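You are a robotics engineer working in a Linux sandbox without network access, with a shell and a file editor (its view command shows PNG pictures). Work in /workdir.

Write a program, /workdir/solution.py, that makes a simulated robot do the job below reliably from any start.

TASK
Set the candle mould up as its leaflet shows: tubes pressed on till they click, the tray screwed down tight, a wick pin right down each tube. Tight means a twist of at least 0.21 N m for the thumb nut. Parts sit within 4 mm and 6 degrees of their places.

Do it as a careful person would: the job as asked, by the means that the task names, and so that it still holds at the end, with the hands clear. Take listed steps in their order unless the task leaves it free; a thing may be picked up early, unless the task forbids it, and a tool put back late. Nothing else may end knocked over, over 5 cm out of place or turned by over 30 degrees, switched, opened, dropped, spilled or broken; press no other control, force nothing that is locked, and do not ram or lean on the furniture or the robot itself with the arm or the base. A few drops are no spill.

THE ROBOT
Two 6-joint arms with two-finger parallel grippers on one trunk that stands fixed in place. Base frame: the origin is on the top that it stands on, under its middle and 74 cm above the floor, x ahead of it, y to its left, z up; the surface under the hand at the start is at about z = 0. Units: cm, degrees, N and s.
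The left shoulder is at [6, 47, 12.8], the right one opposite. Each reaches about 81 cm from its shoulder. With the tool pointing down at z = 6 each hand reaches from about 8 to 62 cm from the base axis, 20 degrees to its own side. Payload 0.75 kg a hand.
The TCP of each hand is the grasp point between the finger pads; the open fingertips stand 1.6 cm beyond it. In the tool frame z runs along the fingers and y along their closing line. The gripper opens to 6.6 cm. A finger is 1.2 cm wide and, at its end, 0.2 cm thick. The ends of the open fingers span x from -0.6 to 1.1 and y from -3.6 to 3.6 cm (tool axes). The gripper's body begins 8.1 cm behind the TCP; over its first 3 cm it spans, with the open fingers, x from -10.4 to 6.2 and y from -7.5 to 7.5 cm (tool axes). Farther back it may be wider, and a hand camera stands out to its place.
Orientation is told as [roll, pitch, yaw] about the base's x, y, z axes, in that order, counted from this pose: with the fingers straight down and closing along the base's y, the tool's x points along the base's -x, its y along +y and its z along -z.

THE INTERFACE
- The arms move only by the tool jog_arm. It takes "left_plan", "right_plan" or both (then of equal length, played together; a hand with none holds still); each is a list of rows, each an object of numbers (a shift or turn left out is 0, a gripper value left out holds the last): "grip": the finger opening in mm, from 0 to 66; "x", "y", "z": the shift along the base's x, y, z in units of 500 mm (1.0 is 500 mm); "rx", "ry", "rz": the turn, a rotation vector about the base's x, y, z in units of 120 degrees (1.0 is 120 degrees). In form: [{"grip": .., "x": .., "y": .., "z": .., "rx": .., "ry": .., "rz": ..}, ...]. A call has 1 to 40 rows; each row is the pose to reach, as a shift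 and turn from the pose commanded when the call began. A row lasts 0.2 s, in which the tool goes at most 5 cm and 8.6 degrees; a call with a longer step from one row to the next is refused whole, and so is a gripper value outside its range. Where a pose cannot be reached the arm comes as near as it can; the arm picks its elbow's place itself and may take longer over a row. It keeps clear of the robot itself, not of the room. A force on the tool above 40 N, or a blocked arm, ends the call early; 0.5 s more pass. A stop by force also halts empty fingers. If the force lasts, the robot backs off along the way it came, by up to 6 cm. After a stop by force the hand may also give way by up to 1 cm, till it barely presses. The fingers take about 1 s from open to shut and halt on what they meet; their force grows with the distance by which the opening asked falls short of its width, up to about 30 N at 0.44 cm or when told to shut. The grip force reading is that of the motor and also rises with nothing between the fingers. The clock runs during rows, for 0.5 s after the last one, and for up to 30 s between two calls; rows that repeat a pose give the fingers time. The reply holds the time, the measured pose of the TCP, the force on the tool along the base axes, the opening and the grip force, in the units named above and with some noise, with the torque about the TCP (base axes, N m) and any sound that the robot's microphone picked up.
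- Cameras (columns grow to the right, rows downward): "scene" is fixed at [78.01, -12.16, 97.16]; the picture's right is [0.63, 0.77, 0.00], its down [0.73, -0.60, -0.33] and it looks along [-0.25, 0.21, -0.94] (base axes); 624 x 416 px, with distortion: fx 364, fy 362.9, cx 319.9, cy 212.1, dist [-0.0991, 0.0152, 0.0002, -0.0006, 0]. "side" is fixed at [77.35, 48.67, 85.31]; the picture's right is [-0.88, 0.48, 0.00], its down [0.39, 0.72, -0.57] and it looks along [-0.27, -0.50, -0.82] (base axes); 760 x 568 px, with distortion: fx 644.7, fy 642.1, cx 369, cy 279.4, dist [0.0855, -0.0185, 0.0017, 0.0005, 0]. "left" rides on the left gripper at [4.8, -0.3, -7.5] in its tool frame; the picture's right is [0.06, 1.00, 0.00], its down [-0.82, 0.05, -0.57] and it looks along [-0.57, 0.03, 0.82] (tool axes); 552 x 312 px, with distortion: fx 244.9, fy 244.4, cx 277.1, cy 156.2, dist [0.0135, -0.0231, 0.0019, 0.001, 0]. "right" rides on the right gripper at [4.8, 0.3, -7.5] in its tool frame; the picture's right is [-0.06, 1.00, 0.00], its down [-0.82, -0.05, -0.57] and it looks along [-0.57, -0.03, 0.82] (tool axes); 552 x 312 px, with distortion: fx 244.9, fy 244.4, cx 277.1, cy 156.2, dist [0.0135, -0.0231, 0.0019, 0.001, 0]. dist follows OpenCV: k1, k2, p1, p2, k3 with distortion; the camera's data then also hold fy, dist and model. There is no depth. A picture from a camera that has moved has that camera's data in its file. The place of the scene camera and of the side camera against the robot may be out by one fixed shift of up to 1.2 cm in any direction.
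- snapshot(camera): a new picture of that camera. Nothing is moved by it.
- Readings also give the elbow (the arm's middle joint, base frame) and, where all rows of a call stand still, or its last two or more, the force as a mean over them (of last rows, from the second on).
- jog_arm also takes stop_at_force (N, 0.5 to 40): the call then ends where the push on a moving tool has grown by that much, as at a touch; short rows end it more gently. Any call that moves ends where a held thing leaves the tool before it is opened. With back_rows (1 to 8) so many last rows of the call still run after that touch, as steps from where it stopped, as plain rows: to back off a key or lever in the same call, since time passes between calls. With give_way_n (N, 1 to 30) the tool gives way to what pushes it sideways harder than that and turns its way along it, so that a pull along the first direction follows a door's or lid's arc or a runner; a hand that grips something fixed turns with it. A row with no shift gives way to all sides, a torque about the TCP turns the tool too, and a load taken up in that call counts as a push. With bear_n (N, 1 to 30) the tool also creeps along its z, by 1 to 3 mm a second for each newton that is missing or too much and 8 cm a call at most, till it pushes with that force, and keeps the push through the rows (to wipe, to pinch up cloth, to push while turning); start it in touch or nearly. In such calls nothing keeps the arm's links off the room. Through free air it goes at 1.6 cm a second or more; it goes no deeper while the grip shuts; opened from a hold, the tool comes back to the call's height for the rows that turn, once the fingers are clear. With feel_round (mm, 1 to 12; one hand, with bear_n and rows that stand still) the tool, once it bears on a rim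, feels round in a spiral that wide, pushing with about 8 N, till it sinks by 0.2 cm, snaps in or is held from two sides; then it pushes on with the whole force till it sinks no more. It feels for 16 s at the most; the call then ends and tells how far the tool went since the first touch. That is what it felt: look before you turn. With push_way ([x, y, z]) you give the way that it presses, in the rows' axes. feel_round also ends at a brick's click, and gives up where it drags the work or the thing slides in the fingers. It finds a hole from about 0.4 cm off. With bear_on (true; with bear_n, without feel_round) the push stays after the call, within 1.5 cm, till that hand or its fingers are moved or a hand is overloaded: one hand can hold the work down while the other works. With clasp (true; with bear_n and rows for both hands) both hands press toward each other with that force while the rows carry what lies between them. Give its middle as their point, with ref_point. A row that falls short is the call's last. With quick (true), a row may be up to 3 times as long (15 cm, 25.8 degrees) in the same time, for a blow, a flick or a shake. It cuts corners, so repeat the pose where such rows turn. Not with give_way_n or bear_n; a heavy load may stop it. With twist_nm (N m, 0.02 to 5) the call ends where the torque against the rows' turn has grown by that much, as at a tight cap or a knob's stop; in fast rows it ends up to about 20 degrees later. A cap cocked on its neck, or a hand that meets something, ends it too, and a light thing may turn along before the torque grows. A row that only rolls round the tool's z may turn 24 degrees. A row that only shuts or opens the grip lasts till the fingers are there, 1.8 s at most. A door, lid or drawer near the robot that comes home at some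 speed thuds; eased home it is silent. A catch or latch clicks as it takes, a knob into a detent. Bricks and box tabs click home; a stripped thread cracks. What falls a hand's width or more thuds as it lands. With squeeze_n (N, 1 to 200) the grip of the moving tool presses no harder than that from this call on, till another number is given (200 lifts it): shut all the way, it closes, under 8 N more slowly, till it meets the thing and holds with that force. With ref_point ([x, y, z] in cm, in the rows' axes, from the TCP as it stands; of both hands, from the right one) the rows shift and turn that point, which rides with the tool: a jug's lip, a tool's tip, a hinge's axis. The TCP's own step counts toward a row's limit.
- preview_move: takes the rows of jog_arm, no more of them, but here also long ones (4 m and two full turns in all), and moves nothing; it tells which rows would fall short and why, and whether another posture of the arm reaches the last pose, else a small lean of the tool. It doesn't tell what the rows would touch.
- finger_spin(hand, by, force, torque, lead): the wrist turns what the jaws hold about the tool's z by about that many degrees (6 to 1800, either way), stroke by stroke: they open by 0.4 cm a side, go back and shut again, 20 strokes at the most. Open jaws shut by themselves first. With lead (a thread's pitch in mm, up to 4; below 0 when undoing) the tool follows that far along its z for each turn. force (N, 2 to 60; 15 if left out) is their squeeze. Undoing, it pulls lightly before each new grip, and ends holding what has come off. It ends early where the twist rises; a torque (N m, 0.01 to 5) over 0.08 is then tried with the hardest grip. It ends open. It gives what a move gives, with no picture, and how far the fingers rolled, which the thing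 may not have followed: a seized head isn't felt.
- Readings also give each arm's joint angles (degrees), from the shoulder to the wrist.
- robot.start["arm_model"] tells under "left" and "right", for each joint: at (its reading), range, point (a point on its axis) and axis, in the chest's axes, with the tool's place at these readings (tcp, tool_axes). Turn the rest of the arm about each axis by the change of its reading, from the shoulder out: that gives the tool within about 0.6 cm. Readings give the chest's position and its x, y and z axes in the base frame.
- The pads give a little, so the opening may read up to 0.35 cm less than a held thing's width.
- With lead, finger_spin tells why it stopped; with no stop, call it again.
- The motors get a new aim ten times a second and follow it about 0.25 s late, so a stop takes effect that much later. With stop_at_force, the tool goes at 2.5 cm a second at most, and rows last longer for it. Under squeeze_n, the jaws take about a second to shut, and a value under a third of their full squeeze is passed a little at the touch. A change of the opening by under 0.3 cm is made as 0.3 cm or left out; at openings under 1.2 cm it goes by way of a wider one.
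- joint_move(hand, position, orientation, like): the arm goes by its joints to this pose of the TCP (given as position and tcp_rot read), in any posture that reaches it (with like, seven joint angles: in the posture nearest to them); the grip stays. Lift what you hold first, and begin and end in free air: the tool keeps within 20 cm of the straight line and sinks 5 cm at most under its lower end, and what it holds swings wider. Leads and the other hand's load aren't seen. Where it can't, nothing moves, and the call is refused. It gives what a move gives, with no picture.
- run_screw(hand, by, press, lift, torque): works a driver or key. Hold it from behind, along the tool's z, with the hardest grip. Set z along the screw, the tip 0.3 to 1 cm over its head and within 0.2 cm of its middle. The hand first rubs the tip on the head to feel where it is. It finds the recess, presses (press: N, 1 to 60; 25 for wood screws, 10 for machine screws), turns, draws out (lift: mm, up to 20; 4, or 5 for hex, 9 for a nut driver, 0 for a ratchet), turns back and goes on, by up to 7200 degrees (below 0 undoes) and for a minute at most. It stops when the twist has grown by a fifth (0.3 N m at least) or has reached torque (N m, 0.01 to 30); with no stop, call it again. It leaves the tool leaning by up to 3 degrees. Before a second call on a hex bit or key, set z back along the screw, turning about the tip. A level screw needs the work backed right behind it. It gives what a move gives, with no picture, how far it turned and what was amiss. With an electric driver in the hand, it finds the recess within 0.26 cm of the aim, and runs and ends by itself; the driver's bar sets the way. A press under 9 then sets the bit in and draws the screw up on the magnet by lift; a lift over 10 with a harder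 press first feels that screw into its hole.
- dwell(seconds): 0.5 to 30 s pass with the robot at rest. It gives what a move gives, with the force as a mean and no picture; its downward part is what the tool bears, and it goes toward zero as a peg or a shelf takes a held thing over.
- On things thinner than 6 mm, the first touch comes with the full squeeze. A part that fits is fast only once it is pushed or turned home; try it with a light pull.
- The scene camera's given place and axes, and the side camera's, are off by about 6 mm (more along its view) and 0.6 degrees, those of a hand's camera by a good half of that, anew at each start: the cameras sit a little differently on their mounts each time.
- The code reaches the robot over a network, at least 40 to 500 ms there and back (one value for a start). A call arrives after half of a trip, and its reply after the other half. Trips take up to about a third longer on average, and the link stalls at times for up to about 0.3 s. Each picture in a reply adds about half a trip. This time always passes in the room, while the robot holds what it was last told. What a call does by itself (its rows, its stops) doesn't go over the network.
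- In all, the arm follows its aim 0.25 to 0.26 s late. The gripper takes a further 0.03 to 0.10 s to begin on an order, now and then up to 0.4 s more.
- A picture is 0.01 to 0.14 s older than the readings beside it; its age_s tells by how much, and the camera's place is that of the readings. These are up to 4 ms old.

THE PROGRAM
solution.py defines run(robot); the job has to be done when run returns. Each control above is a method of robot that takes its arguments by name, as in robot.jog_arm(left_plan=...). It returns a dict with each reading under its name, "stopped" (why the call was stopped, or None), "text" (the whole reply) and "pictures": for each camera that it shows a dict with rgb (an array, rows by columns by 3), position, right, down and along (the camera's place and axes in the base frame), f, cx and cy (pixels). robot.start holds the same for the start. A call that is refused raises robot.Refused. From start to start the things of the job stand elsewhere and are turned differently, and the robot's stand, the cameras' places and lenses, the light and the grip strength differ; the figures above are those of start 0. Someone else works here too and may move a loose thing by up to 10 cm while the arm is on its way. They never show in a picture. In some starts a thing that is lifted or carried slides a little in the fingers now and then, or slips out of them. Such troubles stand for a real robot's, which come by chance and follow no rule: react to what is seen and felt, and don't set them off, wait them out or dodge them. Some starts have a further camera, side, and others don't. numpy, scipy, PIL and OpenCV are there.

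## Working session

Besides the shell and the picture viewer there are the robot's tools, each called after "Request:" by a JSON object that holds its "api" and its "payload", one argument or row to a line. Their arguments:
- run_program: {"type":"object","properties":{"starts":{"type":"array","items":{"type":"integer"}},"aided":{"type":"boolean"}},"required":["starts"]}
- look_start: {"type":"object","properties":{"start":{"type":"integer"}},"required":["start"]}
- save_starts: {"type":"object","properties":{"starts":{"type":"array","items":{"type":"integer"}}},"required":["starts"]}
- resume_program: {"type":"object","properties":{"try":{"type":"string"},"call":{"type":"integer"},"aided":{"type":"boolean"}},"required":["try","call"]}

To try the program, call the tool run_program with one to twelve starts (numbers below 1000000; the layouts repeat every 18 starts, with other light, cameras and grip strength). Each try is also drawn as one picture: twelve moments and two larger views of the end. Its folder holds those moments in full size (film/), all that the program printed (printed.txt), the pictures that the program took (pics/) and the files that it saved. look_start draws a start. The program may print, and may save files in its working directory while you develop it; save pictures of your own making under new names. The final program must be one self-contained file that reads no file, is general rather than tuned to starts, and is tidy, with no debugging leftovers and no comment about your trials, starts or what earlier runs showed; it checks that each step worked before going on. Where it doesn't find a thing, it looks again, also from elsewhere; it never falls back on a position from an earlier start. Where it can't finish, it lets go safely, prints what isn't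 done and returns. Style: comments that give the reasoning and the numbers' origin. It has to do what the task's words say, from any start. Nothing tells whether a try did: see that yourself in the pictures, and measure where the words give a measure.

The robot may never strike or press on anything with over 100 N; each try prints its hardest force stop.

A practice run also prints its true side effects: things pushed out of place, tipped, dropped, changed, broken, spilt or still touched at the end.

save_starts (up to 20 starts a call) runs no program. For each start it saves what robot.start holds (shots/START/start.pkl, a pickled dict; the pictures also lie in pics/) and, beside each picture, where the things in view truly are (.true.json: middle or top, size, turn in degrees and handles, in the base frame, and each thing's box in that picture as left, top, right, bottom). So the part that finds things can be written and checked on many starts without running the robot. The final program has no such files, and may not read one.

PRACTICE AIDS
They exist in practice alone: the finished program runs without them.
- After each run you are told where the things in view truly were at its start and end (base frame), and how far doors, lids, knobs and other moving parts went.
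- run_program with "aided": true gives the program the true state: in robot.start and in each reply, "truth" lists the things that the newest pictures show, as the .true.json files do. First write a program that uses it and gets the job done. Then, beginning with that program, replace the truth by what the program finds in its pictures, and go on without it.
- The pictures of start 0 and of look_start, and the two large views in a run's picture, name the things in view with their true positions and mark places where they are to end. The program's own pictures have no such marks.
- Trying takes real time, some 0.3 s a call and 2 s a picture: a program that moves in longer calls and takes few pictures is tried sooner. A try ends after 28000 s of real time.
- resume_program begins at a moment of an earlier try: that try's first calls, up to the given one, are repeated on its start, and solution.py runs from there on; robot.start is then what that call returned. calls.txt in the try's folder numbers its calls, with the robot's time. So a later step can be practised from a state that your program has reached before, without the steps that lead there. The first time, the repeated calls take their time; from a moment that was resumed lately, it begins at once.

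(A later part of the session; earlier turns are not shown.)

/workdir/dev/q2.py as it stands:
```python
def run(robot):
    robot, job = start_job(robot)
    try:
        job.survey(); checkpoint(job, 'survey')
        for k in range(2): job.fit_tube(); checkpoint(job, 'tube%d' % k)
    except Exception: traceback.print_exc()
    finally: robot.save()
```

View /workdir/view/a.png

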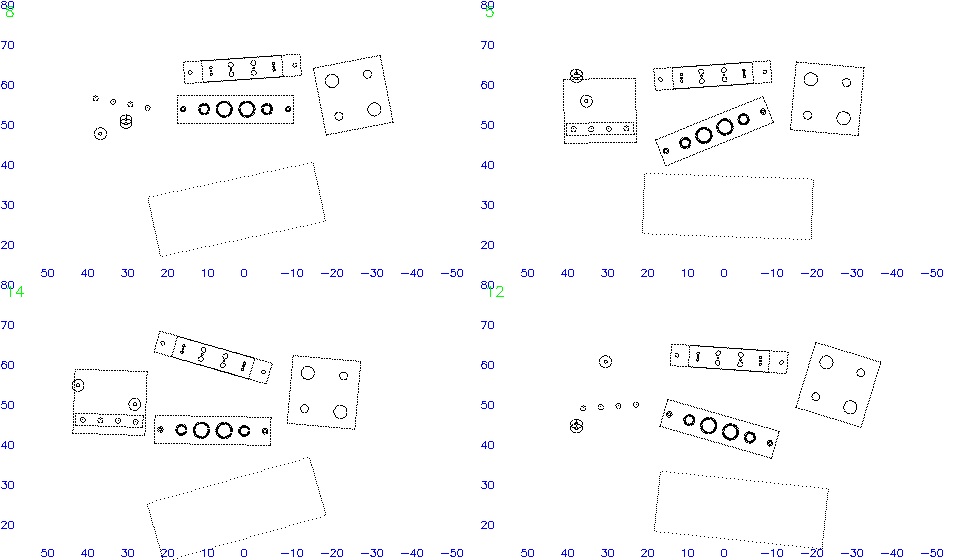

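```bash
cd /workdir; wc -l src/* dev/aid.py dev/q2.py dev/world.py; cat src/a_geom.py src/b_shapes.py
```

```text
   174 src/a_geom.py
   247 src/b_shapes.py
   424 src/c_vision.py
   390 src/d_arm.py
   125 src/e_find.py
   124 src/f_bench.py
   100 src/g_plan.py
   128 src/h_hand.py
    79 src/i_job.py
   131 dev/aid.py
     7 dev/q2.py
    26 dev/world.py
  1955 total
"""Set the candle mould up: tubes, tray, thumb nuts, wick pins, in the leaflet's order."""
import collections
import copy
import itertools
import math

import cv2
import numpy as np
from scipy.linalg import block_diag
from scipy.spatial.distance import cdist
from scipy.spatial.transform import Rotation

# ---------------------------------------------------------------------------------------------
# Geometry. Lengths are in cm, angles in degrees, poses are 4x4 matrices. Small corrections are
# 6-vectors: a shift, then a rotation vector in radians.
# ---------------------------------------------------------------------------------------------
UP = np.array([0.0, 0.0, 1.0])
DEG = math.pi / 180


def rot_x(a):
    c, s = math.cos(a * DEG), math.sin(a * DEG)
    return np.array([[1, 0, 0], [0, c, -s], [0, s, c]])


def rot_y(a):
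    c, s = math.cos(a * DEG), math.sin(a * DEG)
    return np.array([[c, 0, s], [0, 1, 0], [-s, 0, c]])


def rot_z(a):
    c, s = math.cos(a * DEG), math.sin(a * DEG)
    return np.array([[c, -s, 0], [s, c, 0], [0, 0, 1]])


def turn(vector):
    return cv2.Rodrigues(np.array(vector, float))[0]


def turn_vector(rotation):
    return Rotation.from_matrix(rotation).as_rotvec()


def pose(rotation=None, place=(0, 0, 0)):
    m = np.eye(4)
    m[:3, 3] = place
    if rotation is not None:
        m[:3, :3] = rotation
    return m


def inverse(m):
    return pose(m[:3, :3].T, -m[:3, :3].T @ m[:3, 3])


def apply(m, points):
    return np.asarray(points, float) @ m[:3, :3].T + m[:3, 3]


def shifted(m, by):
    return pose(m[:3, :3], m[:3, 3] + by)


def nudge(v):
    return pose(turn(v[3:]), v[:3])


def norm(v):
    return float(np.linalg.norm(v))


def unit(v):
    return np.asarray(v, float) / max(norm(v), 1e-9)


def heading(v):
    return math.degrees(math.atan2(v[1], v[0]))


def wrap(a):
    return (a + 180) % 360 - 180


def angle_between(a, b):
    return math.degrees(math.acos(np.clip(unit(a) @ unit(b), -1, 1)))


def swing(a, b):
    """The smallest rotation that takes direction a to direction b."""
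    return turn(unit(np.cross(a, b)) * angle_between(a, b) * DEG)


def blend(a, b, t):
    """The pose a fraction t of the straight way from a to b."""
    by = turn(turn_vector(b[:3, :3] @ a[:3, :3].T) * t)
    return pose(by @ a[:3, :3], a[:3, 3] + t * (b[:3, 3] - a[:3, 3]))


def apart(a, b):
    """Distance and angle between two poses."""
    cosine = (np.trace(a[:3, :3].T @ b[:3, :3]) - 1) / 2
    return norm(a[:3, 3] - b[:3, 3]), math.degrees(math.acos(np.clip(cosine, -1, 1)))


def twists(m):
    """6x6: what a small correction in frame m does, as a shift and turn about the origin."""
    r = m[:3, :3]
    return np.block([[r, np.cross(m[:3, 3], r.T).T], [np.zeros((3, 3)), r]])


# ---------------------------------------------------------------------------------------------
# Kinematics. The lengths are those of robot.start["arm_model"] with all joints wound back to
# zero; the third of its seven joints has no travel and is left out.
# ---------------------------------------------------------------------------------------------
DOWN = np.diag([-1.0, 1.0, -1.0])  # the tool's axes at roll, pitch, yaw = 0
UPPER_ARM = np.array([5.955, 0.0, 30.0])
FOREARM, WRIST_TO_TCP = 30.0, 19.97
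REAL_JOINTS = [0, 1, 3, 4, 5, 6]


def leaning(azimuth, tilt, roll=0):
    """Tool axes with the fingers `tilt` off straight down, toward `azimuth`. At roll 0 the
    camera is on the lower side and looks outward, at roll 180 it is on top and looks down."""
    return rot_z(azimuth) @ rot_y(-tilt) @ DOWN @ rot_z(roll)


class Kinematics:
    def __init__(self, model, chest):
        self.shoulder = np.array(chest) + model["point"][1]
        self.sense = round(model["axis"][0][2])  # the left arm's rolling joints are mirrored
        self.limits = np.array(model["range"])[REAL_JOINTS]

    def links(self, q):
        """The tool's pose, the elbow, the wrist and the six joints' axes."""
        waist = rot_z(self.sense * q[0])
        upper = waist @ rot_y(q[1])
        fore = upper @ rot_y(q[2])
        rolled = fore @ rot_z(self.sense * q[3])
        tool = rolled @ rot_y(q[4]) @ rot_z(self.sense * q[5])
        elbow = self.shoulder + upper @ UPPER_ARM
        wrist = elbow + fore[:, 2] * FOREARM
        axes = (self.sense * UP, waist[:, 1], waist[:, 1], self.sense * fore[:, 2], rolled[:, 1],
                self.sense * tool[:, 2])
        return pose(tool, wrist + tool[:, 2] * WRIST_TO_TCP), elbow, wrist, axes

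    def forward(self, q):
        return self.links(q)[0]

    def joint_twists(self, q):
        """6x6: the shift and turn about the origin for a radian of each joint."""
        _, elbow, wrist, axes = self.links(q)
        points = np.array([self.shoulder, self.shoulder, elbow, wrist, wrist, wrist])
        return np.vstack([np.cross(points, axes).T, np.transpose(axes)])

    def joints(self, m):
        """The joints for a pose, limits aside, or None if it is too far. The elbow is always up
        and the wrist bent forward: so the answer is unique and no path crosses a singularity."""
        w = m[:3, 3] - m[:3, 2] * WRIST_TO_TCP - self.shoulder
        upper, crook = math.hypot(UPPER_ARM[0], UPPER_ARM[2]), heading(UPPER_ARM[::-2])
        cosine = (w @ w - upper ** 2 - FOREARM ** 2) / (2 * upper * FOREARM)
        if abs(cosine) > 1:
            return None
        bend = math.acos(cosine)
        rise = (math.atan2(math.hypot(w[0], w[1]), w[2])
                - math.atan2(FOREARM * math.sin(bend), upper + FOREARM * cosine))
        waist, shoulder, elbow = heading(w), rise / DEG - crook, bend / DEG + crook
        n = (rot_z(waist) @ rot_y(shoulder + elbow)).T @ m[:3, :3]
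        pitch, s = math.acos(max(-1, min(1, n[2, 2]))) / DEG, self.sense
        return np.array([s * waist, shoulder, elbow, s * heading(n[:, 2]), pitch,
                         s * heading((-n[2, 0], n[2, 1]))])

    def leeway(self, q):
        """Degrees to the nearest joint limit, the stretched elbow (at 11) or the straight wrist."""
        return min((q - self.limits[:, 0]).min(), (self.limits[:, 1] - q).min(), q[2] - 16, q[4] - 10)


# ---------------------------------------------------------------------------------------------
# Shapes: boxes and upright cylinders. They serve three ends: the edges that a picture should
# show, what hides them, and what the arms have to keep clear of.
# ---------------------------------------------------------------------------------------------
class Shape:
    STEP = 0.4  # between the points along an edge: 3 to 10 pixels in a hand camera

    def __init__(self, paint=None, spots=(), bore=0.0):
        self.paint, self.spots = paint, np.reshape(spots, (-1, 3))  # points that have that colour
        self.bore = bore  # the radius of the hole through its cylinder
        self.points, self.steps = np.zeros((0, 3)), np.zeros((0, 3))
        self.boxes, self.cylinders, self.outlined = [], [], []

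    def _add(self, points, steps):
        self.points, self.steps = np.vstack([self.points, points]), np.vstack([self.steps, steps])

    def line(self, a, b, step=STEP):
        a, b = np.array(a, float), np.array(b, float)
        n = max(1, round(norm(b - a) / step))
        self._add(a + (np.arange(n)[:, None] + 0.5) / n * (b - a), np.tile((b - a) / n, (n, 1)))

    def ring(self, x, y, z, radius):
        n = max(10, round(2 * math.pi * radius / 0.3))
        a = np.arange(n) * 2 * math.pi / n
        out = np.c_[np.cos(a), np.sin(a), 0 * a] * radius
        self._add(out + (x, y, z), np.cross(UP, out) * 2 * math.pi / n)

    def outline(self, x0, x1, y0, y1, z):
        corners = [(x0, y0, z), (x1, y0, z), (x1, y1, z), (x0, y1, z)]
        for a, b in zip(corners, corners[1:] + corners[:1]):
            self.line(a, b)

    def box(self, low, high, edges=True):
        self.boxes.append((np.array(low, float), np.array(high, float)))
        if edges:  # but not the lower ones, which shadows blur
            self.outline(low[0], high[0], low[1], high[1], high[2])
            for x, y in itertools.product((low[0], high[0]), (low[1], high[1])):
                self.line((x, y, low[2]), (x, y, high[2]))

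    def cylinder(self, x, y, z0, z1, radius, top_radius=None, rims=(True, True)):
        top_radius = top_radius or radius
        self.cylinders.append((x, y, z0, z1, min(radius, top_radius)))
        self.outlined.append((x, y, z0, z1, radius, top_radius))
        for wanted, z, r in zip(rims, (z0, z1), (radius, top_radius)):
            if wanted:
                self.ring(x, y, z, r)

    def edges(self, eye):
        """Points on the edges and the steps along them; a cylinder's outline follows the eye."""
        points, steps = [self.points], [self.steps]
        for x, y, z0, z1, r0, r1 in self.outlined:
            toward = math.atan2(eye[1] - y, eye[0] - x)
            aside = math.acos(r0 / max(r0, math.hypot(eye[0] - x, eye[1] - y)))
            n = max(2, round((z1 - z0) / 0.3))
            t = (np.arange(n) + 0.5) / n
            r = r0 + (r1 - r0) * t
            for a in (toward + aside, toward - aside):
                points.append(np.c_[x + r * math.cos(a), y + r * math.sin(a), z0 + (z1 - z0) * t])
                steps.append(np.tile(UP * (z1 - z0) / n, (n, 1)))
        return np.vstack(points), np.vstack(steps)

    def hides(self, points, eye, grow):
        """Which points lie behind the shape, grown by `grow`, as seen from the eye."""
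        d = eye - points
        d[np.abs(d) < 1e-9] = 1e-9
        hidden = np.zeros(len(points), bool)
        for low, high in self.boxes:
            rim = np.maximum(grow, (low - high) / 4)
            a, b = (low - rim - points) / d, (high + rim - points) / d
            hidden |= np.minimum(a, b).max(1).clip(0) < np.maximum(a, b).min(1).clip(None, 1)
        flat = (d[:, :2] ** 2).sum(1)
        for x, y, z0, z1, r in self.cylinders:
            o = points[:, :2] - (x, y)
            middle = -(o * d[:, :2]).sum(1) / flat
            half, free = (np.sqrt((middle ** 2 - ((o * o).sum(1) - radius ** 2) / flat).clip(0))
                          for radius in (r + grow, max(0, self.bore - grow) * (self.bore > 0)))
            a, b = (z0 - grow - points[:, 2]) / d[:, 2], (z1 + grow - points[:, 2]) / d[:, 2]
            enters = np.maximum(middle - half, np.minimum(a, b)).clip(0)
            leaves = np.minimum(middle + half, np.maximum(a, b)).clip(None, 1)
            hidden |= (enters < leaves) & ((enters < middle - free) | (leaves > middle + free))
        return hidden

    def distance(self, points):
        """From each point to the shape; below 0 inside."""
        best = np.full(len(points), np.inf)
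        gaps = [np.abs(points - (low + high) / 2) - (high - low) / 2 for low, high in self.boxes]
        gaps += [np.c_[np.hypot(points[:, 0] - x, points[:, 1] - y) - r,
                       np.abs(points[:, 2] - (z0 + z1) / 2) - (z1 - z0) / 2]
                 for x, y, z0, z1, r in self.cylinders]
        for gap in gaps:
            outside = np.sqrt((gap.clip(0) ** 2).sum(1))
            best = np.minimum(best, outside + gap.max(1).clip(None, 0))
        return best

    def balls(self):
        """The shape as rows of x, y, z, radius, for when it is carried."""
        rows = [np.c_[self.points[::3], np.full(len(self.points[::3]), 0.05)]]
        for x, y, z0, z1, r in self.cylinders:
            rows += [[x, y, z, r] for z in np.arange(z0 + r, z1 - r, max(r, 0.8))]
        return np.vstack(rows)

    def bounds(self):
        """The middle and radius of a ball that holds the shape."""
        ends = [c for box in self.boxes for c in box]
        for x, y, z0, z1, r in self.cylinders:
            ends += [(x - r, y - r, z0), (x + r, y + r, z1)]
        low, high = np.min(ends or self.points, 0), np.max(ends or self.points, 0)
        return (low + high) / 2, norm(high - low) / 2


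# The parts' sizes, measured by fitting these shapes to close pictures from the hand cameras.
# Long parts lie along their x; z is up and starts at the underside, but at a tube's middle.
PLATE_TOP, PLUG_TOP, POST_TOP, STUD_TOP = 1.4, 2.5, 11.0, 13.1
POST_X, STUD_RADIUS = 13.1, 0.39
SEATS = ((-7.86, "slim"), (-2.83, "stout"), (2.83, "stout"), (7.86, "slim"))
TUBE_RADIUS = {"slim": 1.4, "stout": 2.05}
TUBE_LENGTH, TUBE_WALL, TUBE_TOP = 9.5, 0.22, 11.15  # the top, once it has clicked home
TRAY_FLOOR, TRAY_HEIGHT, TRAY_WIDTH = 0.12, 1.6, 5.4
NUT_RADIUS, NUT_HEIGHT = 1.5, 1.6
PIN_LENGTH, PIN_HEAD, PIN_HEAD_RADIUS = 11.9, 2.1, 0.64
BOARD_TOP, PEG_TOP, BLOCK_TOP = 0.9, 2.5, 5.4
PEGS = ((4.5, -4.5, "stout"), (-4.5, 4.5, "stout"), (4.5, 4.5, "slim"), (-4.5, -4.5, "slim"))
PIN_HOLES = [(x, 4.5) for x in (-6.6, -2.2, 2.2, 6.6)]
LEAFLET_LEAN, LEAFLET_WIDTH, LEAFLET_HEIGHT = 30.0, 42.2, 30.9


def grid(xs, ys, zs):
    return np.array(list(itertools.product(xs, ys, zs)), float)


def around(radius, zs):
    return np.array([rot_z(a + 97 * z) @ (radius, 0, z) for z in zs for a in range(0, 360, 45)])


def foot_shape():
    s = Shape("green", grid(np.linspace(-13, 13, 9), (-2.7, 2.7), [PLATE_TOP]))
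    s.box((-14.5, -3.5, 0), (14.5, 3.5, PLATE_TOP))
    for x in (-POST_X, POST_X):
        s.cylinder(x, 0, PLATE_TOP, POST_TOP, 0.7)
        s.cylinder(x, 0, POST_TOP, STUD_TOP, STUD_RADIUS, rims=(False, True))
    for x, kind in SEATS:
        s.cylinder(x, 0, PLATE_TOP, PLUG_TOP, TUBE_RADIUS[kind] - 0.3, TUBE_RADIUS[kind] - 0.42)
    return s


def tube_shape(kind):
    s = Shape("steel", around(TUBE_RADIUS[kind], np.linspace(-4, 4, 6)), TUBE_RADIUS[kind] - TUBE_WALL)
    s.cylinder(0, 0, -TUBE_LENGTH / 2, TUBE_LENGTH / 2, TUBE_RADIUS[kind])
    for z in (-TUBE_LENGTH / 2, TUBE_LENGTH / 2):
        s.ring(0, 0, z, s.bore)
    return s


def tray_shape():
    s, w = Shape("copper", grid(np.linspace(-14, 14, 12), (-1.9, 1.9), [TRAY_FLOOR])), TRAY_WIDTH / 2
    s.box((-14.6, -w, 0), (14.6, w, TRAY_FLOOR), edges=False)
    s.outline(-14.6, 14.6, -w, w, TRAY_FLOOR / 2)
    s.outline(-10.03, 10.03, 0.04 - w, w - 0.04, TRAY_HEIGHT)
    for side in (-1, 1):
        s.box((-10.07, side * (w - 0.06) - 0.06, 0), (10.07, side * (w - 0.06) + 0.06, TRAY_HEIGHT), False)
        s.box((side * 10.01 - 0.06, -w, 0), (side * 10.01 + 0.06, w, TRAY_HEIGHT), False)
        s.ring(side * POST_X, 0, TRAY_FLOOR, 0.48)
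        for x, kind in SEATS:
            y, radius = (1.19, 0.6) if kind == "stout" else (0.81, 0.3)
            s.ring(x, side * y, TRAY_FLOOR, radius)
    for x, _ in SEATS:
        s.ring(x, 0, TRAY_FLOOR, 0.2)
    return s


def nut_shape():
    s = Shape("brass", np.r_[around(0.95, (-NUT_HEIGHT / 2, NUT_HEIGHT / 2)), around(NUT_RADIUS, [0])], 0.4)
    s.cylinder(0, 0, -NUT_HEIGHT / 2, NUT_HEIGHT / 2, NUT_RADIUS)
    for z in (-NUT_HEIGHT / 2, NUT_HEIGHT / 2):
        s.ring(0, 0, z, s.bore)
    return s


def pin_shape():
    s = Shape("black", around(PIN_HEAD_RADIUS, (PIN_LENGTH - 0.6, PIN_LENGTH - 1.5)))
    s.cylinder(0, 0, 0, PIN_LENGTH - PIN_HEAD, 0.15, rims=(False, False))
    s.cylinder(0, 0, PIN_LENGTH - PIN_HEAD, PIN_LENGTH, PIN_HEAD_RADIUS)
    return s


def tube_board_shape():
    s = Shape("slate", grid((-7.5, -2, 2, 7.5), (-7.5, -2, 2, 7.5), [BOARD_TOP]))
    s.box((-8.5, -8.5, 0), (8.5, 8.5, BOARD_TOP))
    for x, y, kind in PEGS:
        s.cylinder(x, y, BOARD_TOP, PEG_TOP, TUBE_RADIUS[kind] - 0.4)
    return s


def pin_board_shape():
    s = Shape("slate", grid((-8, -3, 3, 8), (-7, -4, -1, 2, 7), [BOARD_TOP]))
    s.box((-9, -8, 0), (9, 8, BOARD_TOP))
    s.box((-8.4, 3, BOARD_TOP), (8.4, 6, BLOCK_TOP))
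    return s


def leaflet_shape():
    """The sheet in its own x-z plane, its lower edge on x; the prop lies behind it, at +y."""
    s, w = Shape("paper", grid(np.linspace(-20, 20, 7), [0], np.linspace(1.5, 30, 5))), LEAFLET_WIDTH / 2
    s.box((-w, 0, 0), (w, 0.01, LEAFLET_HEIGHT), edges=False)
    corners = [(-w, 0, 0.65), (w, 0, 0.65), (w, 0, LEAFLET_HEIGHT), (-w, 0, LEAFLET_HEIGHT)]
    for a, b in zip(corners, corners[1:] + corners[:1]):
        s.line(a, b, step=1)
    return s


OPEN = 6.6
# The hand as balls (x, y, z, radius) in the tool's frame, from the sizes given for the gripper
# and from side views of it. A finger's y counts outward from its gripping face.
FINGER_BALLS = np.array(
    [(x, 0.15, 1.45, 0.15) for x in (-0.05, 0.4, 0.8)]
    + [(x, 0.3, 0.6, 0.3) for x in (-0.2, 0.3, 0.85)]
    + [(-0.4, 0.6, -0.6, 0.55), (0.9, 0.6, -0.6, 0.55), (-0.7, 1, -2, 0.85), (1, 1, -2, 0.85),
       (-0.9, 1.45, -3.7, 1.2), (1.4, 1.45, -3.7, 1.2), (-1.2, 1.9, -5.8, 1.6), (1.5, 1.9, -5.8, 1.6)])
BODY_BALLS = np.array(
    [(x, y, -9.1, 1.4) for x in (-1, 1) for y in np.linspace(-6.4, 6.4, 7)]  # the rail
    + [(x, y, z, 1.8) for x, z in ((-8.9, -11.1), (-6.8, -12.1)) for y in (-1.1, 1.1)]  # housing
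    + [(4.8, 0, -8.9, 1.5), (-4, 0, -13, 1.6)]  # the camera; the housing's bracket
    + [(-0.5, 0, -12.5, 3.3), (0, 0, -16, 3.4), (0, 0, -20, 3.8)])  # motor and wrist


def hand_balls(opening):
    finger = FINGER_BALLS + (0, opening / 2, 0, 0)
    return np.vstack([finger, finger * (1, -1, 1, 1), BODY_BALLS])


def fingers_shape():
    """The edges of the open fingers that their own camera sees: tip, inner and outer outline."""
    s = Shape()
    for side in (-1, 1):
        for a, b in (((0.85, 0.01, 1.61), (0.2, 0, 1.6)), ((-0.2, 0.02, 1.37), (-2.05, 0.54, -3.68)),
                     ((0.92, 0.3, 1.35), (1.72, 2.06, -2.67))):
            s.line(*(np.array([a, b]) + (0, OPEN / 2, 0)) * (1, side, 1), step=0.15)
    return s


def finger_outlines(opening):
    """Corners of the convex pieces that each finger covers in its own hand's picture."""
    tip = [(0.9, 0, 1.6), (-0.14, 0, 1.55), (0.9, 0.25, 1.55), (1.85, 2.3, -3.2), (-2.6, 0.55, -5.7)]
    body = [(2.25, 0.9, -3.6), (2.25, 8, -3.6), (-2.6, 0.55, -5.7), (-2.6, 8, -5.7)]
    return [(np.array(piece) + (0, opening / 2, 0)) * (1, side, 1) for side in (-1, 1) for piece in (tip, body)]
```

```bash
cd /workdir; cat src/c_vision.py
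```

```text
# ---------------------------------------------------------------------------------------------
# What is known, and how well. The arms, the cameras and the things form a tree of frames, and
# one Kalman filter holds the doubt about all of them. So a picture of a known thing corrects
# the arm that took it, and the place of a held part against its seat is known far better than
# either of them is in the base frame.
# ---------------------------------------------------------------------------------------------
def doubt(shift, angle):
    """Six standard deviations from cm and degrees, each one number or three."""
    return np.r_[np.broadcast_to(shift, 3), np.broadcast_to(angle, 3) * DEG]


class Belief:
    def __init__(self):
        self.cov, self.members = np.zeros((0, 0)), []

    def enrol(self, member, doubts):
        self.members.append(member)
        self.cov = block_diag(self.cov, np.diag(np.square(doubts)))
        return slice(len(self.cov) - len(doubts), len(self.cov))

    def correct(self, delta):
        for member in self.members:
            member.correct(delta[member.span])

    def save(self):
        return self.cov.copy(), [member.state for member in self.members]

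    def restore(self, saved):
        self.cov = saved[0].copy()
        for member, state in zip(self.members, saved[1]):
            member.state = state


class Frame:
    """A pose that rides with its parent; `state` is the pose in the parent's frame."""

    def __init__(self, belief, state, doubts, parent=None):
        self.belief, self.state, self.parent = belief, state, parent
        self.span = belief.enrol(self, doubts)

    @property
    def pose(self):
        return self.parent.pose @ self.state if self.parent else self.state

    @property
    def place(self):
        return self.pose[:3, 3]

    def correct(self, delta):
        self.state = self.state @ nudge(delta)

    def since(self, state):
        """The correction that leads from an earlier state to the present one."""
        by = inverse(state) @ self.state
        return np.r_[by[:3, 3], turn_vector(by[:3, :3])]

    def jacobian(self):
        """The shift and turn about the origin for a unit of each of the filter's unknowns."""
        j = self.parent.jacobian() if self.parent else np.zeros((6, len(self.belief.cov)))
        j[:, self.span] += twists(self.pose)
        return j

    def loosen(self, doubts, axes=np.eye(3), pivot=None):
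        """Add doubt, given along these axes and about this point, since the frame may have moved."""
        spread = twists(inverse(self.pose) @ pose(axes, self.place if pivot is None else pivot)) * doubts
        self.belief.cov[self.span, self.span] += spread @ spread.T

    def put(self, m, doubts, parent=None, axes=np.eye(3)):
        """Start afresh from this pose in the base frame."""
        self.parent, self.state = parent, inverse(parent.pose) @ m if parent else m
        self.belief.cov[self.span, :] = self.belief.cov[:, self.span] = 0
        self.loosen(doubts, axes)


class Thing(Frame):
    def __init__(self, belief, name, shape, kind=None):
        super().__init__(belief, np.eye(4), np.zeros(6))
        self.name, self.shape, self.kind, self.found = name, shape, kind, False
        self.middle, self.radius = shape.bounds()

    def put(self, m, doubts, parent=None, axes=np.eye(3)):
        super().put(m, doubts, parent, axes)
        self.found = True


# ---------------------------------------------------------------------------------------------
# Pictures, and the fitting of shapes' edges to them.
# ---------------------------------------------------------------------------------------------
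def given_pose(picture):
    """A camera's pose as its picture tells it: x is the picture's right, y its down."""
    axes = np.transpose([picture["right"], picture["down"], picture["along"]])
    return pose(Rotation.from_matrix(axes).as_matrix(), picture["position"])


# Colours as log(red/green), log(blue/green) and log(green), each less that of the table's wood in
# the same picture, which takes out the light and the cast. They run from shade to glare.
PAINTS = {
    "wood": [(0.0, 0.0, -0.4), (0.0, 0.01, 0.1)],
    "slate": [(-0.3, 0.39, -0.8), (-0.3, 0.42, -0.3)],
    "green": [(-0.35, 0.2, -0.85), (-0.37, 0.25, -0.4)],
    "paper": [(-0.16, 0.28, -0.3), (-0.17, 0.32, 0.25)],
    "steel": [(-0.06, 0.12, -0.7), (-0.13, 0.23, -0.3), (-0.19, 0.33, 0.15), (-0.25, 0.42, 0.5)],
    "copper": [(0.36, -0.22, -0.9), (0.29, -0.14, -0.3), (0.22, -0.12, 0.05), (0.06, 0.0, 0.25)],
    "brass": [(0.13, -0.48, -0.9), (0.06, -0.32, -0.2), (-0.04, -0.24, 0.2), (-0.2, -0.05, 0.42)],
    "black": [(-0.16, 0.3, -1.9), (-0.16, 0.3, -0.85)]}


class View:
    WAYS = 8  # edge directions that are told apart

    def __init__(self, picture, camera):
        self.camera, self.pose, self.rgb = camera, camera.pose, np.asarray(picture["rgb"])
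        self.smooth = cv2.GaussianBlur(self.rgb.astype(np.float32), (0, 0), 0.7)
        self.size = np.array(self.rgb.shape[1::-1])
        self.focal = np.array([picture["f"], picture.get("fy", picture["f"])], float)
        self.centre = np.array([picture["cx"], picture["cy"]], float)
        self.lens = np.array(picture.get("dist", np.zeros(5)), float)
        self.covered = np.zeros(self.rgb.shape[:2], np.uint8)  # by the camera's own fingers
        self.blind, self.explained = self.covered.copy(), self.covered.copy()
        self.hiders, self.balls = [], np.zeros((0, 4))  # things as they stood; the arms
        self._gaps, self._nearness, self._paints = {}, {}, {}

    @property
    def eye(self):
        return self.pose[:3, 3]

    def project(self, points):
        """Pixels of points in the base frame; far outside the picture, the lens model is cut off."""
        c = (np.asarray(points, float) - self.eye) @ self.pose[:3, :3]
        x, y = np.moveaxis((c[..., :2] / c[..., 2:].clip(0.01)).clip(-1.5, 1.5), -1, 0)
        k1, k2, p1, p2, k3 = self.lens
        r = x * x + y * y
        bend = 1 + r.clip(0, 2) * (k1 + r.clip(0, 2) * (k2 + r.clip(0, 2) * k3))
        return self.centre + self.focal * np.stack(
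            [x * bend + 2 * p1 * x * y + p2 * (r + 2 * x * x),
             y * bend + 2 * p2 * x * y + p1 * (r + 2 * y * y)], -1)

    def shows(self, points, but=None, hiders=True):
        """Which points are in the picture and not behind a finger, an arm or a thing."""
        uv = self.project(points)
        ok = ((uv > 4) & (uv < self.size - 5)).all(1) & ((points - self.eye) @ self.pose[:3, 2] > 2)
        ok[ok] = self.covered[uv[ok, 1].astype(int), uv[ok, 0].astype(int)] == 0
        if len(self.balls) and ok.any():
            rays, out = points[ok] - self.eye, self.balls[:, :3] - self.eye
            far = np.linalg.norm(rays, axis=1, keepdims=True)
            along = rays / far @ out.T
            inside = self.balls[:, 3] ** 2 - (out * out).sum(1) + along ** 2
            ok[ok] = ~((inside > 0) & (along > 0) & (along - np.sqrt(inside.clip(0)) < far)).any(1)
        for thing, back in self.hiders if hiders else ():
            if thing is not but and ok.any():
                ok[ok] = ~thing.shape.hides(apply(back, points[ok]), apply(back, self.eye), 0.03)
        return ok

    def way(self, normals):
        angle = np.arctan2(normals[..., 1], normals[..., 0])
        return np.round(angle * self.WAYS / math.pi).astype(int) % self.WAYS

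    def likeness(self, paint):
        """For each pixel, how like that paint it is: 1 on its line of colours."""
        if None not in self._paints:
            log = np.log(self.smooth + 8)
            colours = np.dstack([log[..., 0] - log[..., 1], log[..., 2] - log[..., 1], log[..., 1]])
            some = colours[::4, ::4].reshape(-1, 3)
            usual = (0.27, -0.5, 5.1)  # bare wood under middling light
            wood = some[(np.abs(some - usual) < (0.16, 0.17, 0.5)).all(1)]
            self._paints[None] = (colours - np.float32(np.median(wood, 0) if len(wood) > 200 else usual))
        if paint not in self._paints:
            scale, best = np.float32((0.06, 0.07, 0.18)), np.inf
            line = np.float32(PAINTS[paint]) / scale
            for a, b in zip(line, line[1:]):
                off = self._paints[None] / scale - a
                off -= (off @ (b - a) / ((b - a) @ (b - a))).clip(0, 1)[..., None] * (b - a)
                best = np.minimum(best, np.einsum("ijk,ijk->ij", off, off))
            self._paints[paint] = np.exp(-best / 2)
        return self._paints[paint]

    def painted(self, paint, uv):
        """The odds, 0 to 1, that these pixels have that paint and not that of what lies under."""
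        if (paint,) not in self._paints:
            odds = self.likeness(paint) / (0.03 + sum(map(self.likeness, {paint, "wood", "slate"})))
            odds[[0, -1]] = odds[:, [0, -1]] = 0
            self._paints[paint,] = odds
        u, v = np.moveaxis((uv + 0.5).astype(np.int32).clip(0, self.size - 1), -1, 0)
        return self._paints[paint,][v, u] * (self.blind[v, u] == 0)

    def relief(self, paint):
        """The picture in which edges are sought, as logarithms, so that shade doesn't weaken
        them. Steel has bright streaks that mimic an outline, so there hue counts far more."""
        shiny = paint == "steel"
        if shiny not in self._paints:
            log = np.log(self.smooth + 25)
            grey = log.mean(2, keepdims=True)
            self._paints[shiny] = 0.25 * grey + 2.5 * (log - grey) if shiny else log
        return self._paints[shiny]

    def gaps(self, paint):
        """For each edge direction, the distance from each pixel to an edge that runs so."""
        shiny = paint == "steel"
        if shiny not in self._gaps:
            dx, dy = (cv2.Sobel(self.relief(paint), cv2.CV_32F, *d, scale=1 / 8) for d in ((1, 0), (0, 1)))
            xx, yy, xy = (dx * dx).sum(2), (dy * dy).sum(2), (dx * dy).sum(2)
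            angle = np.arctan2(2 * xy, xx - yy) / 2
            strength = 1000 * np.sqrt(np.hypot(xx - yy, 2 * xy))  # per mille a pixel
            grain = float(np.clip(2.2 * np.median(strength), 20, 40))
            strength *= 1 - 0.7 * cv2.erode((2 * self.likeness("wood")).clip(0, 1), np.ones((5, 5)))
            edges = cv2.Canny((strength * np.cos(angle)).astype(np.int16),
                              (strength * np.sin(angle)).astype(np.int16),
                              grain, 2 * grain, L2gradient=True) > 0
            edges &= self.explained == 0
            gaps, half = [], self.WAYS / 2
            for k in range(self.WAYS):
                off = np.abs((angle * self.WAYS / math.pi - k + half) % self.WAYS - half)
                gaps.append(cv2.distanceTransform((~(edges & (off < 0.9))).astype(np.uint8), cv2.DIST_L2, 3))
            self._gaps[shiny] = np.minimum(gaps, 50)
        return self._gaps[shiny]

    def leftovers(self):
        """This view without the arms, and without the edges of things that are already found."""
        rest = copy.copy(self)
        rest.blind, rest.explained, rest._gaps, rest._nearness = self.covered.copy(), 0 * self.covered, {}, {}
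        depths = (self.balls[:, :3] - self.eye) @ self.pose[:3, 2]
        for uv, ball, depth in zip(self.project(self.balls[:, :3]), self.balls, depths):
            if depth > 5:
                cv2.circle(rest.blind, uv.astype(int).tolist(), int(self.focal[0] * ball[3] / depth), 1, -1)
        for thing, _ in self.hiders:
            trace = Trace(self, thing)
            half = trace.normals[:, ::-1] * (1, -1) * trace.lengths[:, None] / 2
            strokes = np.round(np.stack([trace.uv - half, trace.uv + half], 1)).astype(np.int32)
            cv2.polylines(rest.explained, list(strokes), False, 1, 2)
            if thing.name == "leaflet":  # it shows pictures of the very parts
                sheet = apply(thing.pose, grid(*np.linspace(*thing.shape.boxes[0], 16).T))
                sheet = sheet[(sheet - self.eye) @ self.pose[:3, 2] > 1]
                if len(sheet):
                    cv2.fillPoly(rest.blind, [cv2.convexHull(self.project(sheet).astype(np.int32))], 1)
        rest.explained |= rest.blind
        return rest

    def nearness(self, paint, blur, ways, uv):
        """About 1 on an edge of that direction and 0 on average, so clutter doesn't attract."""
        key = paint == "steel", blur
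        if key not in self._nearness:
            near = np.exp(-0.5 * (self.gaps(paint) / blur) ** 2)
            wide = (int(6 * blur) + 9,) * 2
            near = np.array([n - 0.7 * cv2.blur(n, wide) for n in near])
            near[:, [0, -1]] = near[:, :, [0, -1]] = 0  # for what lies outside the picture
            self._nearness[key] = near.ravel()
        u = (uv[..., 0] + 0.5).astype(np.int32).clip(0, self.size[0] - 1)
        v = (uv[..., 1] + 0.5).astype(np.int32).clip(0, self.size[1] - 1)
        return self._nearness[key][(ways * self.size[1] + v) * self.size[0] + u]

    def crossings(self, paint, uv, normals):
        """Offsets and contrasts of the four clearest edges within 5 pixels along each normal.
        These are taken from the plain picture, as logarithms would draw them to the dark side."""
        steps = np.arange(-6, 6.1, 0.5)
        profile = 0
        for aside in (-1, 0, 1):
            at = (uv + aside * normals[:, ::-1] * (1, -1))[:, None] + steps[:, None] * normals[:, None]
            profile = profile + cv2.remap(self.smooth, at.astype(np.float32), None, cv2.INTER_CUBIC,
                                          borderMode=cv2.BORDER_REPLICATE) / 3
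        light = cv2.blur(profile, (9, 1))[:, 1:-1].clip(0) + 25
        change = profile[:, 2:] - profile[:, :-2]
        if paint == "steel":
            change = 2 * change - 1.4 * light * (change / light).mean(2, keepdims=True)
        slope, light = np.linalg.norm(change, axis=2), light.mean(2)[:, 1:-1]
        a, b, c = slope[:, :-2], slope[:, 1:-1], slope[:, 2:]
        peak = (b > a) & (b >= c)
        offsets = steps[2:-2] + peak * 0.25 * (a - c) / (a - 2 * b + c).clip(None, -1e-6)
        contrast = peak * b / light
        best = np.argsort(-contrast, 1)[:, :4]
        return np.take_along_axis(offsets, best, 1), np.take_along_axis(contrast, best, 1)


class Trace:
    """The edges of a thing that a view should show, and how they move with the thing."""

    def __init__(self, view, thing, anywhere=None):
        m = thing.pose if anywhere is None else anywhere
        eye = apply(inverse(m), view.eye)
        points, steps = thing.shape.edges(eye)
        ok = ~thing.shape.hides(points, eye, -0.02)
        if anywhere is None:
            ok[ok] = view.shows(apply(m, points[ok]), but=thing)
        self.points = apply(m, points[ok])
        self.uv = view.project(self.points)
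        along = 20 * (view.project(apply(m, points[ok] + steps[ok] / 20)) - self.uv)
        self.lengths = np.linalg.norm(along, axis=1).clip(1e-6)
        self.normals = along[:, ::-1] * (1, -1) / self.lengths[:, None]
        self.weights = np.minimum(self.lengths / 3, 1)  # points under 3 pixels apart tell the same
        self.thing, self.view, self.weight, self.pose = thing, view, self.weights.sum(), m

    def spots(self):
        """Points on the thing that should have its colour, and points round it that shouldn't."""
        shape, back = self.thing.shape, inverse(self.pose)
        eye = apply(back, self.view.eye)
        points, steps = (p[::len(self.points) // 40 + 1] for p in shape.edges(eye))
        aside = np.cross(steps, points - eye)
        off = 0.2 + 1.5 * norm(eye) / self.view.focal[0]  # beyond the blur of the outline
        aside *= off / np.linalg.norm(aside, axis=1, keepdims=True).clip(1e-9)
        halo = np.vstack([points + aside, points - aside])
        halo = halo[~shape.hides(2 * halo - eye, eye, off / 2)]
        return apply(self.pose, shape.spots[~shape.hides(shape.spots, eye, -0.05)]), apply(self.pose, halo)

    def colour(self):
        """How well the thing's colour fills its outline and ends there, 0 to 1."""
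        inside, outside = (self.view.painted(self.thing.shape.paint, self.view.project(
            spots[self.view.shows(spots, but=self.thing)])) for spots in self.spots())
        return max(0.0, (inside.sum() + 0.3) / (len(inside) + 1) - outside.sum() / (len(outside) + 1))

    def motion(self):
        """N x 2 x 6: pixels for a shift and turn about the origin."""
        by_shift = np.stack([(self.view.project(self.points + e) - self.uv) * 100
                             for e in np.eye(3) / 100], -1)
        return np.concatenate([by_shift, np.cross(self.points[:, None], by_shift)], -1)

    def support(self):
        """The share of the edges that the picture has within a pixel; chance gives about 0.15."""
        if self.weight < 3:
            return 0.0
        at = self.view.way(self.normals), *np.round(self.uv.T[::-1]).astype(int)
        there = self.view.gaps(self.thing.shape.paint)[at]
        return float(self.weights @ (there < 1.2) / self.weight)


def gather(view, things):
    view.pose = view.camera.pose
    view.hiders = [(thing, inverse(thing.pose)) for thing, _ in view.hiders]
    traces = [t for t in (Trace(view, thing) for thing in things) if t.weight >= 6]
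    camera = view.camera.jacobian()
    return traces, np.vstack([t.thing.jacobian() - camera for t in traces] or [camera[:0]])


def search(belief, view, things, within):
    """Draw guesses from the doubt and anneal them onto the edges, so that the fit that follows
    starts within a pixel or two. Tells by how many pixels the edges were moved."""
    traces, jacobian = gather(view, things)
    if not traces:
        return 0.0
    values, vectors = np.linalg.eigh(jacobian @ belief.cov @ jacobian.T)
    values = values.clip(1e-12)
    root = vectors * np.sqrt(values)
    moves = np.concatenate([t.motion() @ root[6 * k:6 * k + 6] for k, t in enumerate(traces)])
    uv, normals, weights = (np.concatenate([getattr(t, name) for t in traces])
                            for name in ("uv", "normals", "weights"))
    total, thin = weights.sum(), slice(None, None, len(uv) // 300 + 1)
    moves, uv, normals, weights = moves[thin], uv[thin], normals[thin], weights[thin] / weights[thin].sum()
    across = np.einsum("ni,nik->nk", normals * np.sqrt(weights)[:, None], moves)
    _, pixels, modes = np.linalg.svd(across, full_matrices=False)
    pixels, modes = pixels[pixels > 0.3][:8], modes[pixels > 0.3][:8]
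    if not len(pixels) or pixels[0] < 0.8:
        return 0.0
    most = within * view.focal[0] / norm(traces[0].points.mean(0) - view.eye)
    pixels, modes = np.minimum(pixels, most), modes * np.minimum(1, most / pixels)[:, None]
    moves = (moves @ modes.T).reshape(-1, len(modes)).T.astype(np.float32)
    ways, gain = view.way(normals), min(60.0, 0.7 * total)
    random = np.random.default_rng(len(uv))
    guesses = random.standard_normal((1600 if pixels[0] > 3 else 400, len(modes))) * 1.3
    guesses[0] = 0
    for blur in [b for b in (5, 2.5, 2.5) if b < pixels[0]] + [1.2, 1.2]:
        at = uv.astype(np.float32) + (guesses.astype(np.float32) @ moves).reshape(len(guesses), -1, 2)
        score = gain * view.nearness(traces[0].thing.shape.paint, blur, ways, at) @ weights - (guesses ** 2).sum(1) / 2
        best = guesses[np.argsort(-score)[:25]]
        scatter = random.standard_normal((500, len(modes))) * np.minimum(0.5, 0.5 * blur / pixels)
        guesses = np.vstack([best, np.tile(best, (20, 1)) + scatter])
    belief.correct(belief.cov @ jacobian.T @ (vectors / np.sqrt(values)) @ modes.T @ best[0])
    return norm(best[0] * pixels)


def refine(belief, view, things, before):
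    """One step of the iterated filter from `before`, the state that the doubt is about. Each
    edge point picks among the picture's edges by contrast and nearness, ever more strictly."""
    traces, jacobian = gather(view, things)
    if not traces:
        return belief.cov
    so_far = np.zeros(len(belief.cov))
    for member, state in zip(belief.members, before):
        so_far[member.span] = member.since(state)
    rows = [np.einsum("ni,nik->nk", t.normals, t.motion()) for t in traces]
    found = [view.crossings(t.thing.shape.paint, t.uv, t.normals) for t in traces]
    reach = belief.cov @ jacobian.T
    spread, now = jacobian @ reach, jacobian @ so_far
    # A shape's sizes and the edges' own bias make all points of a thing err together.
    common = block_diag(*[(lambda s: s @ s.T)(twists(pose(place=t.points.mean(0))) * doubt(
        0.008 + 0.0005 * norm(t.points.mean(0) - view.eye), 0.06)) for t in traces])
    step = np.zeros(len(jacobian))
    for strict in (2.0, 1.5, 1.2, 1.0, 0.8, 0.8):
        blocks, pulls = [], []
        for k, (trace, row, (offsets, contrast)) in enumerate(zip(traces, rows, found)):
            miss = offsets - (row @ step[6 * k:6 * k + 6])[:, None]
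            liking = contrast.clip(0, 0.2) * np.exp(-0.5 * (miss / strict) ** 2)
            pick = np.arange(len(miss)), liking.argmax(1)
            weight = (trace.weights * liking[pick] ** 2 / (liking[pick] + 0.04) / (liking.sum(1) + 1e-9)
                      / (1 + (miss[pick] / strict) ** 2) / 0.6 ** 2)
            blocks.append(row.T @ (row * weight[:, None]))
            pulls.append(row.T @ (weight * offsets[pick]))
        information = block_diag(*blocks)
        damping = np.linalg.inv(np.eye(len(step)) + information @ (spread + common))
        pull = damping @ (np.concatenate(pulls) + information @ now)
        step = (spread + common) @ pull - now
    belief.correct(reach @ pull - so_far)
    cov = belief.cov - reach @ damping @ information @ reach.T
    return (cov + cov.T) / 2


def fit(belief, view, things, least=0.3, within=4.0):
    """Correct the belief by these things' edges. Tells each thing's support, None for one that
    is out of sight. A thing with less than `least` isn't where it was thought to be, and
    is left out. It is looked for about `within` cm at most."""
    before, verdict = belief.save(), dict.fromkeys(things)
    while things:
        if search(belief, view, things, within) > 12:  # so far, the edges' motion isn't linear
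            search(belief, view, things, within)
        refine(belief, view, things, before[1])
        cov = refine(belief, view, things, before[1])
        seen = {t.thing: t.support() for t in gather(view, things)[0]}
        verdict.update(seen)
        if seen and min(seen.values()) >= least:
            belief.cov = cov
            break
        belief.restore(before)
        things = [thing for thing in seen if thing is not min(seen, key=seen.get)]
    gather(view, [])
    return verdict
```

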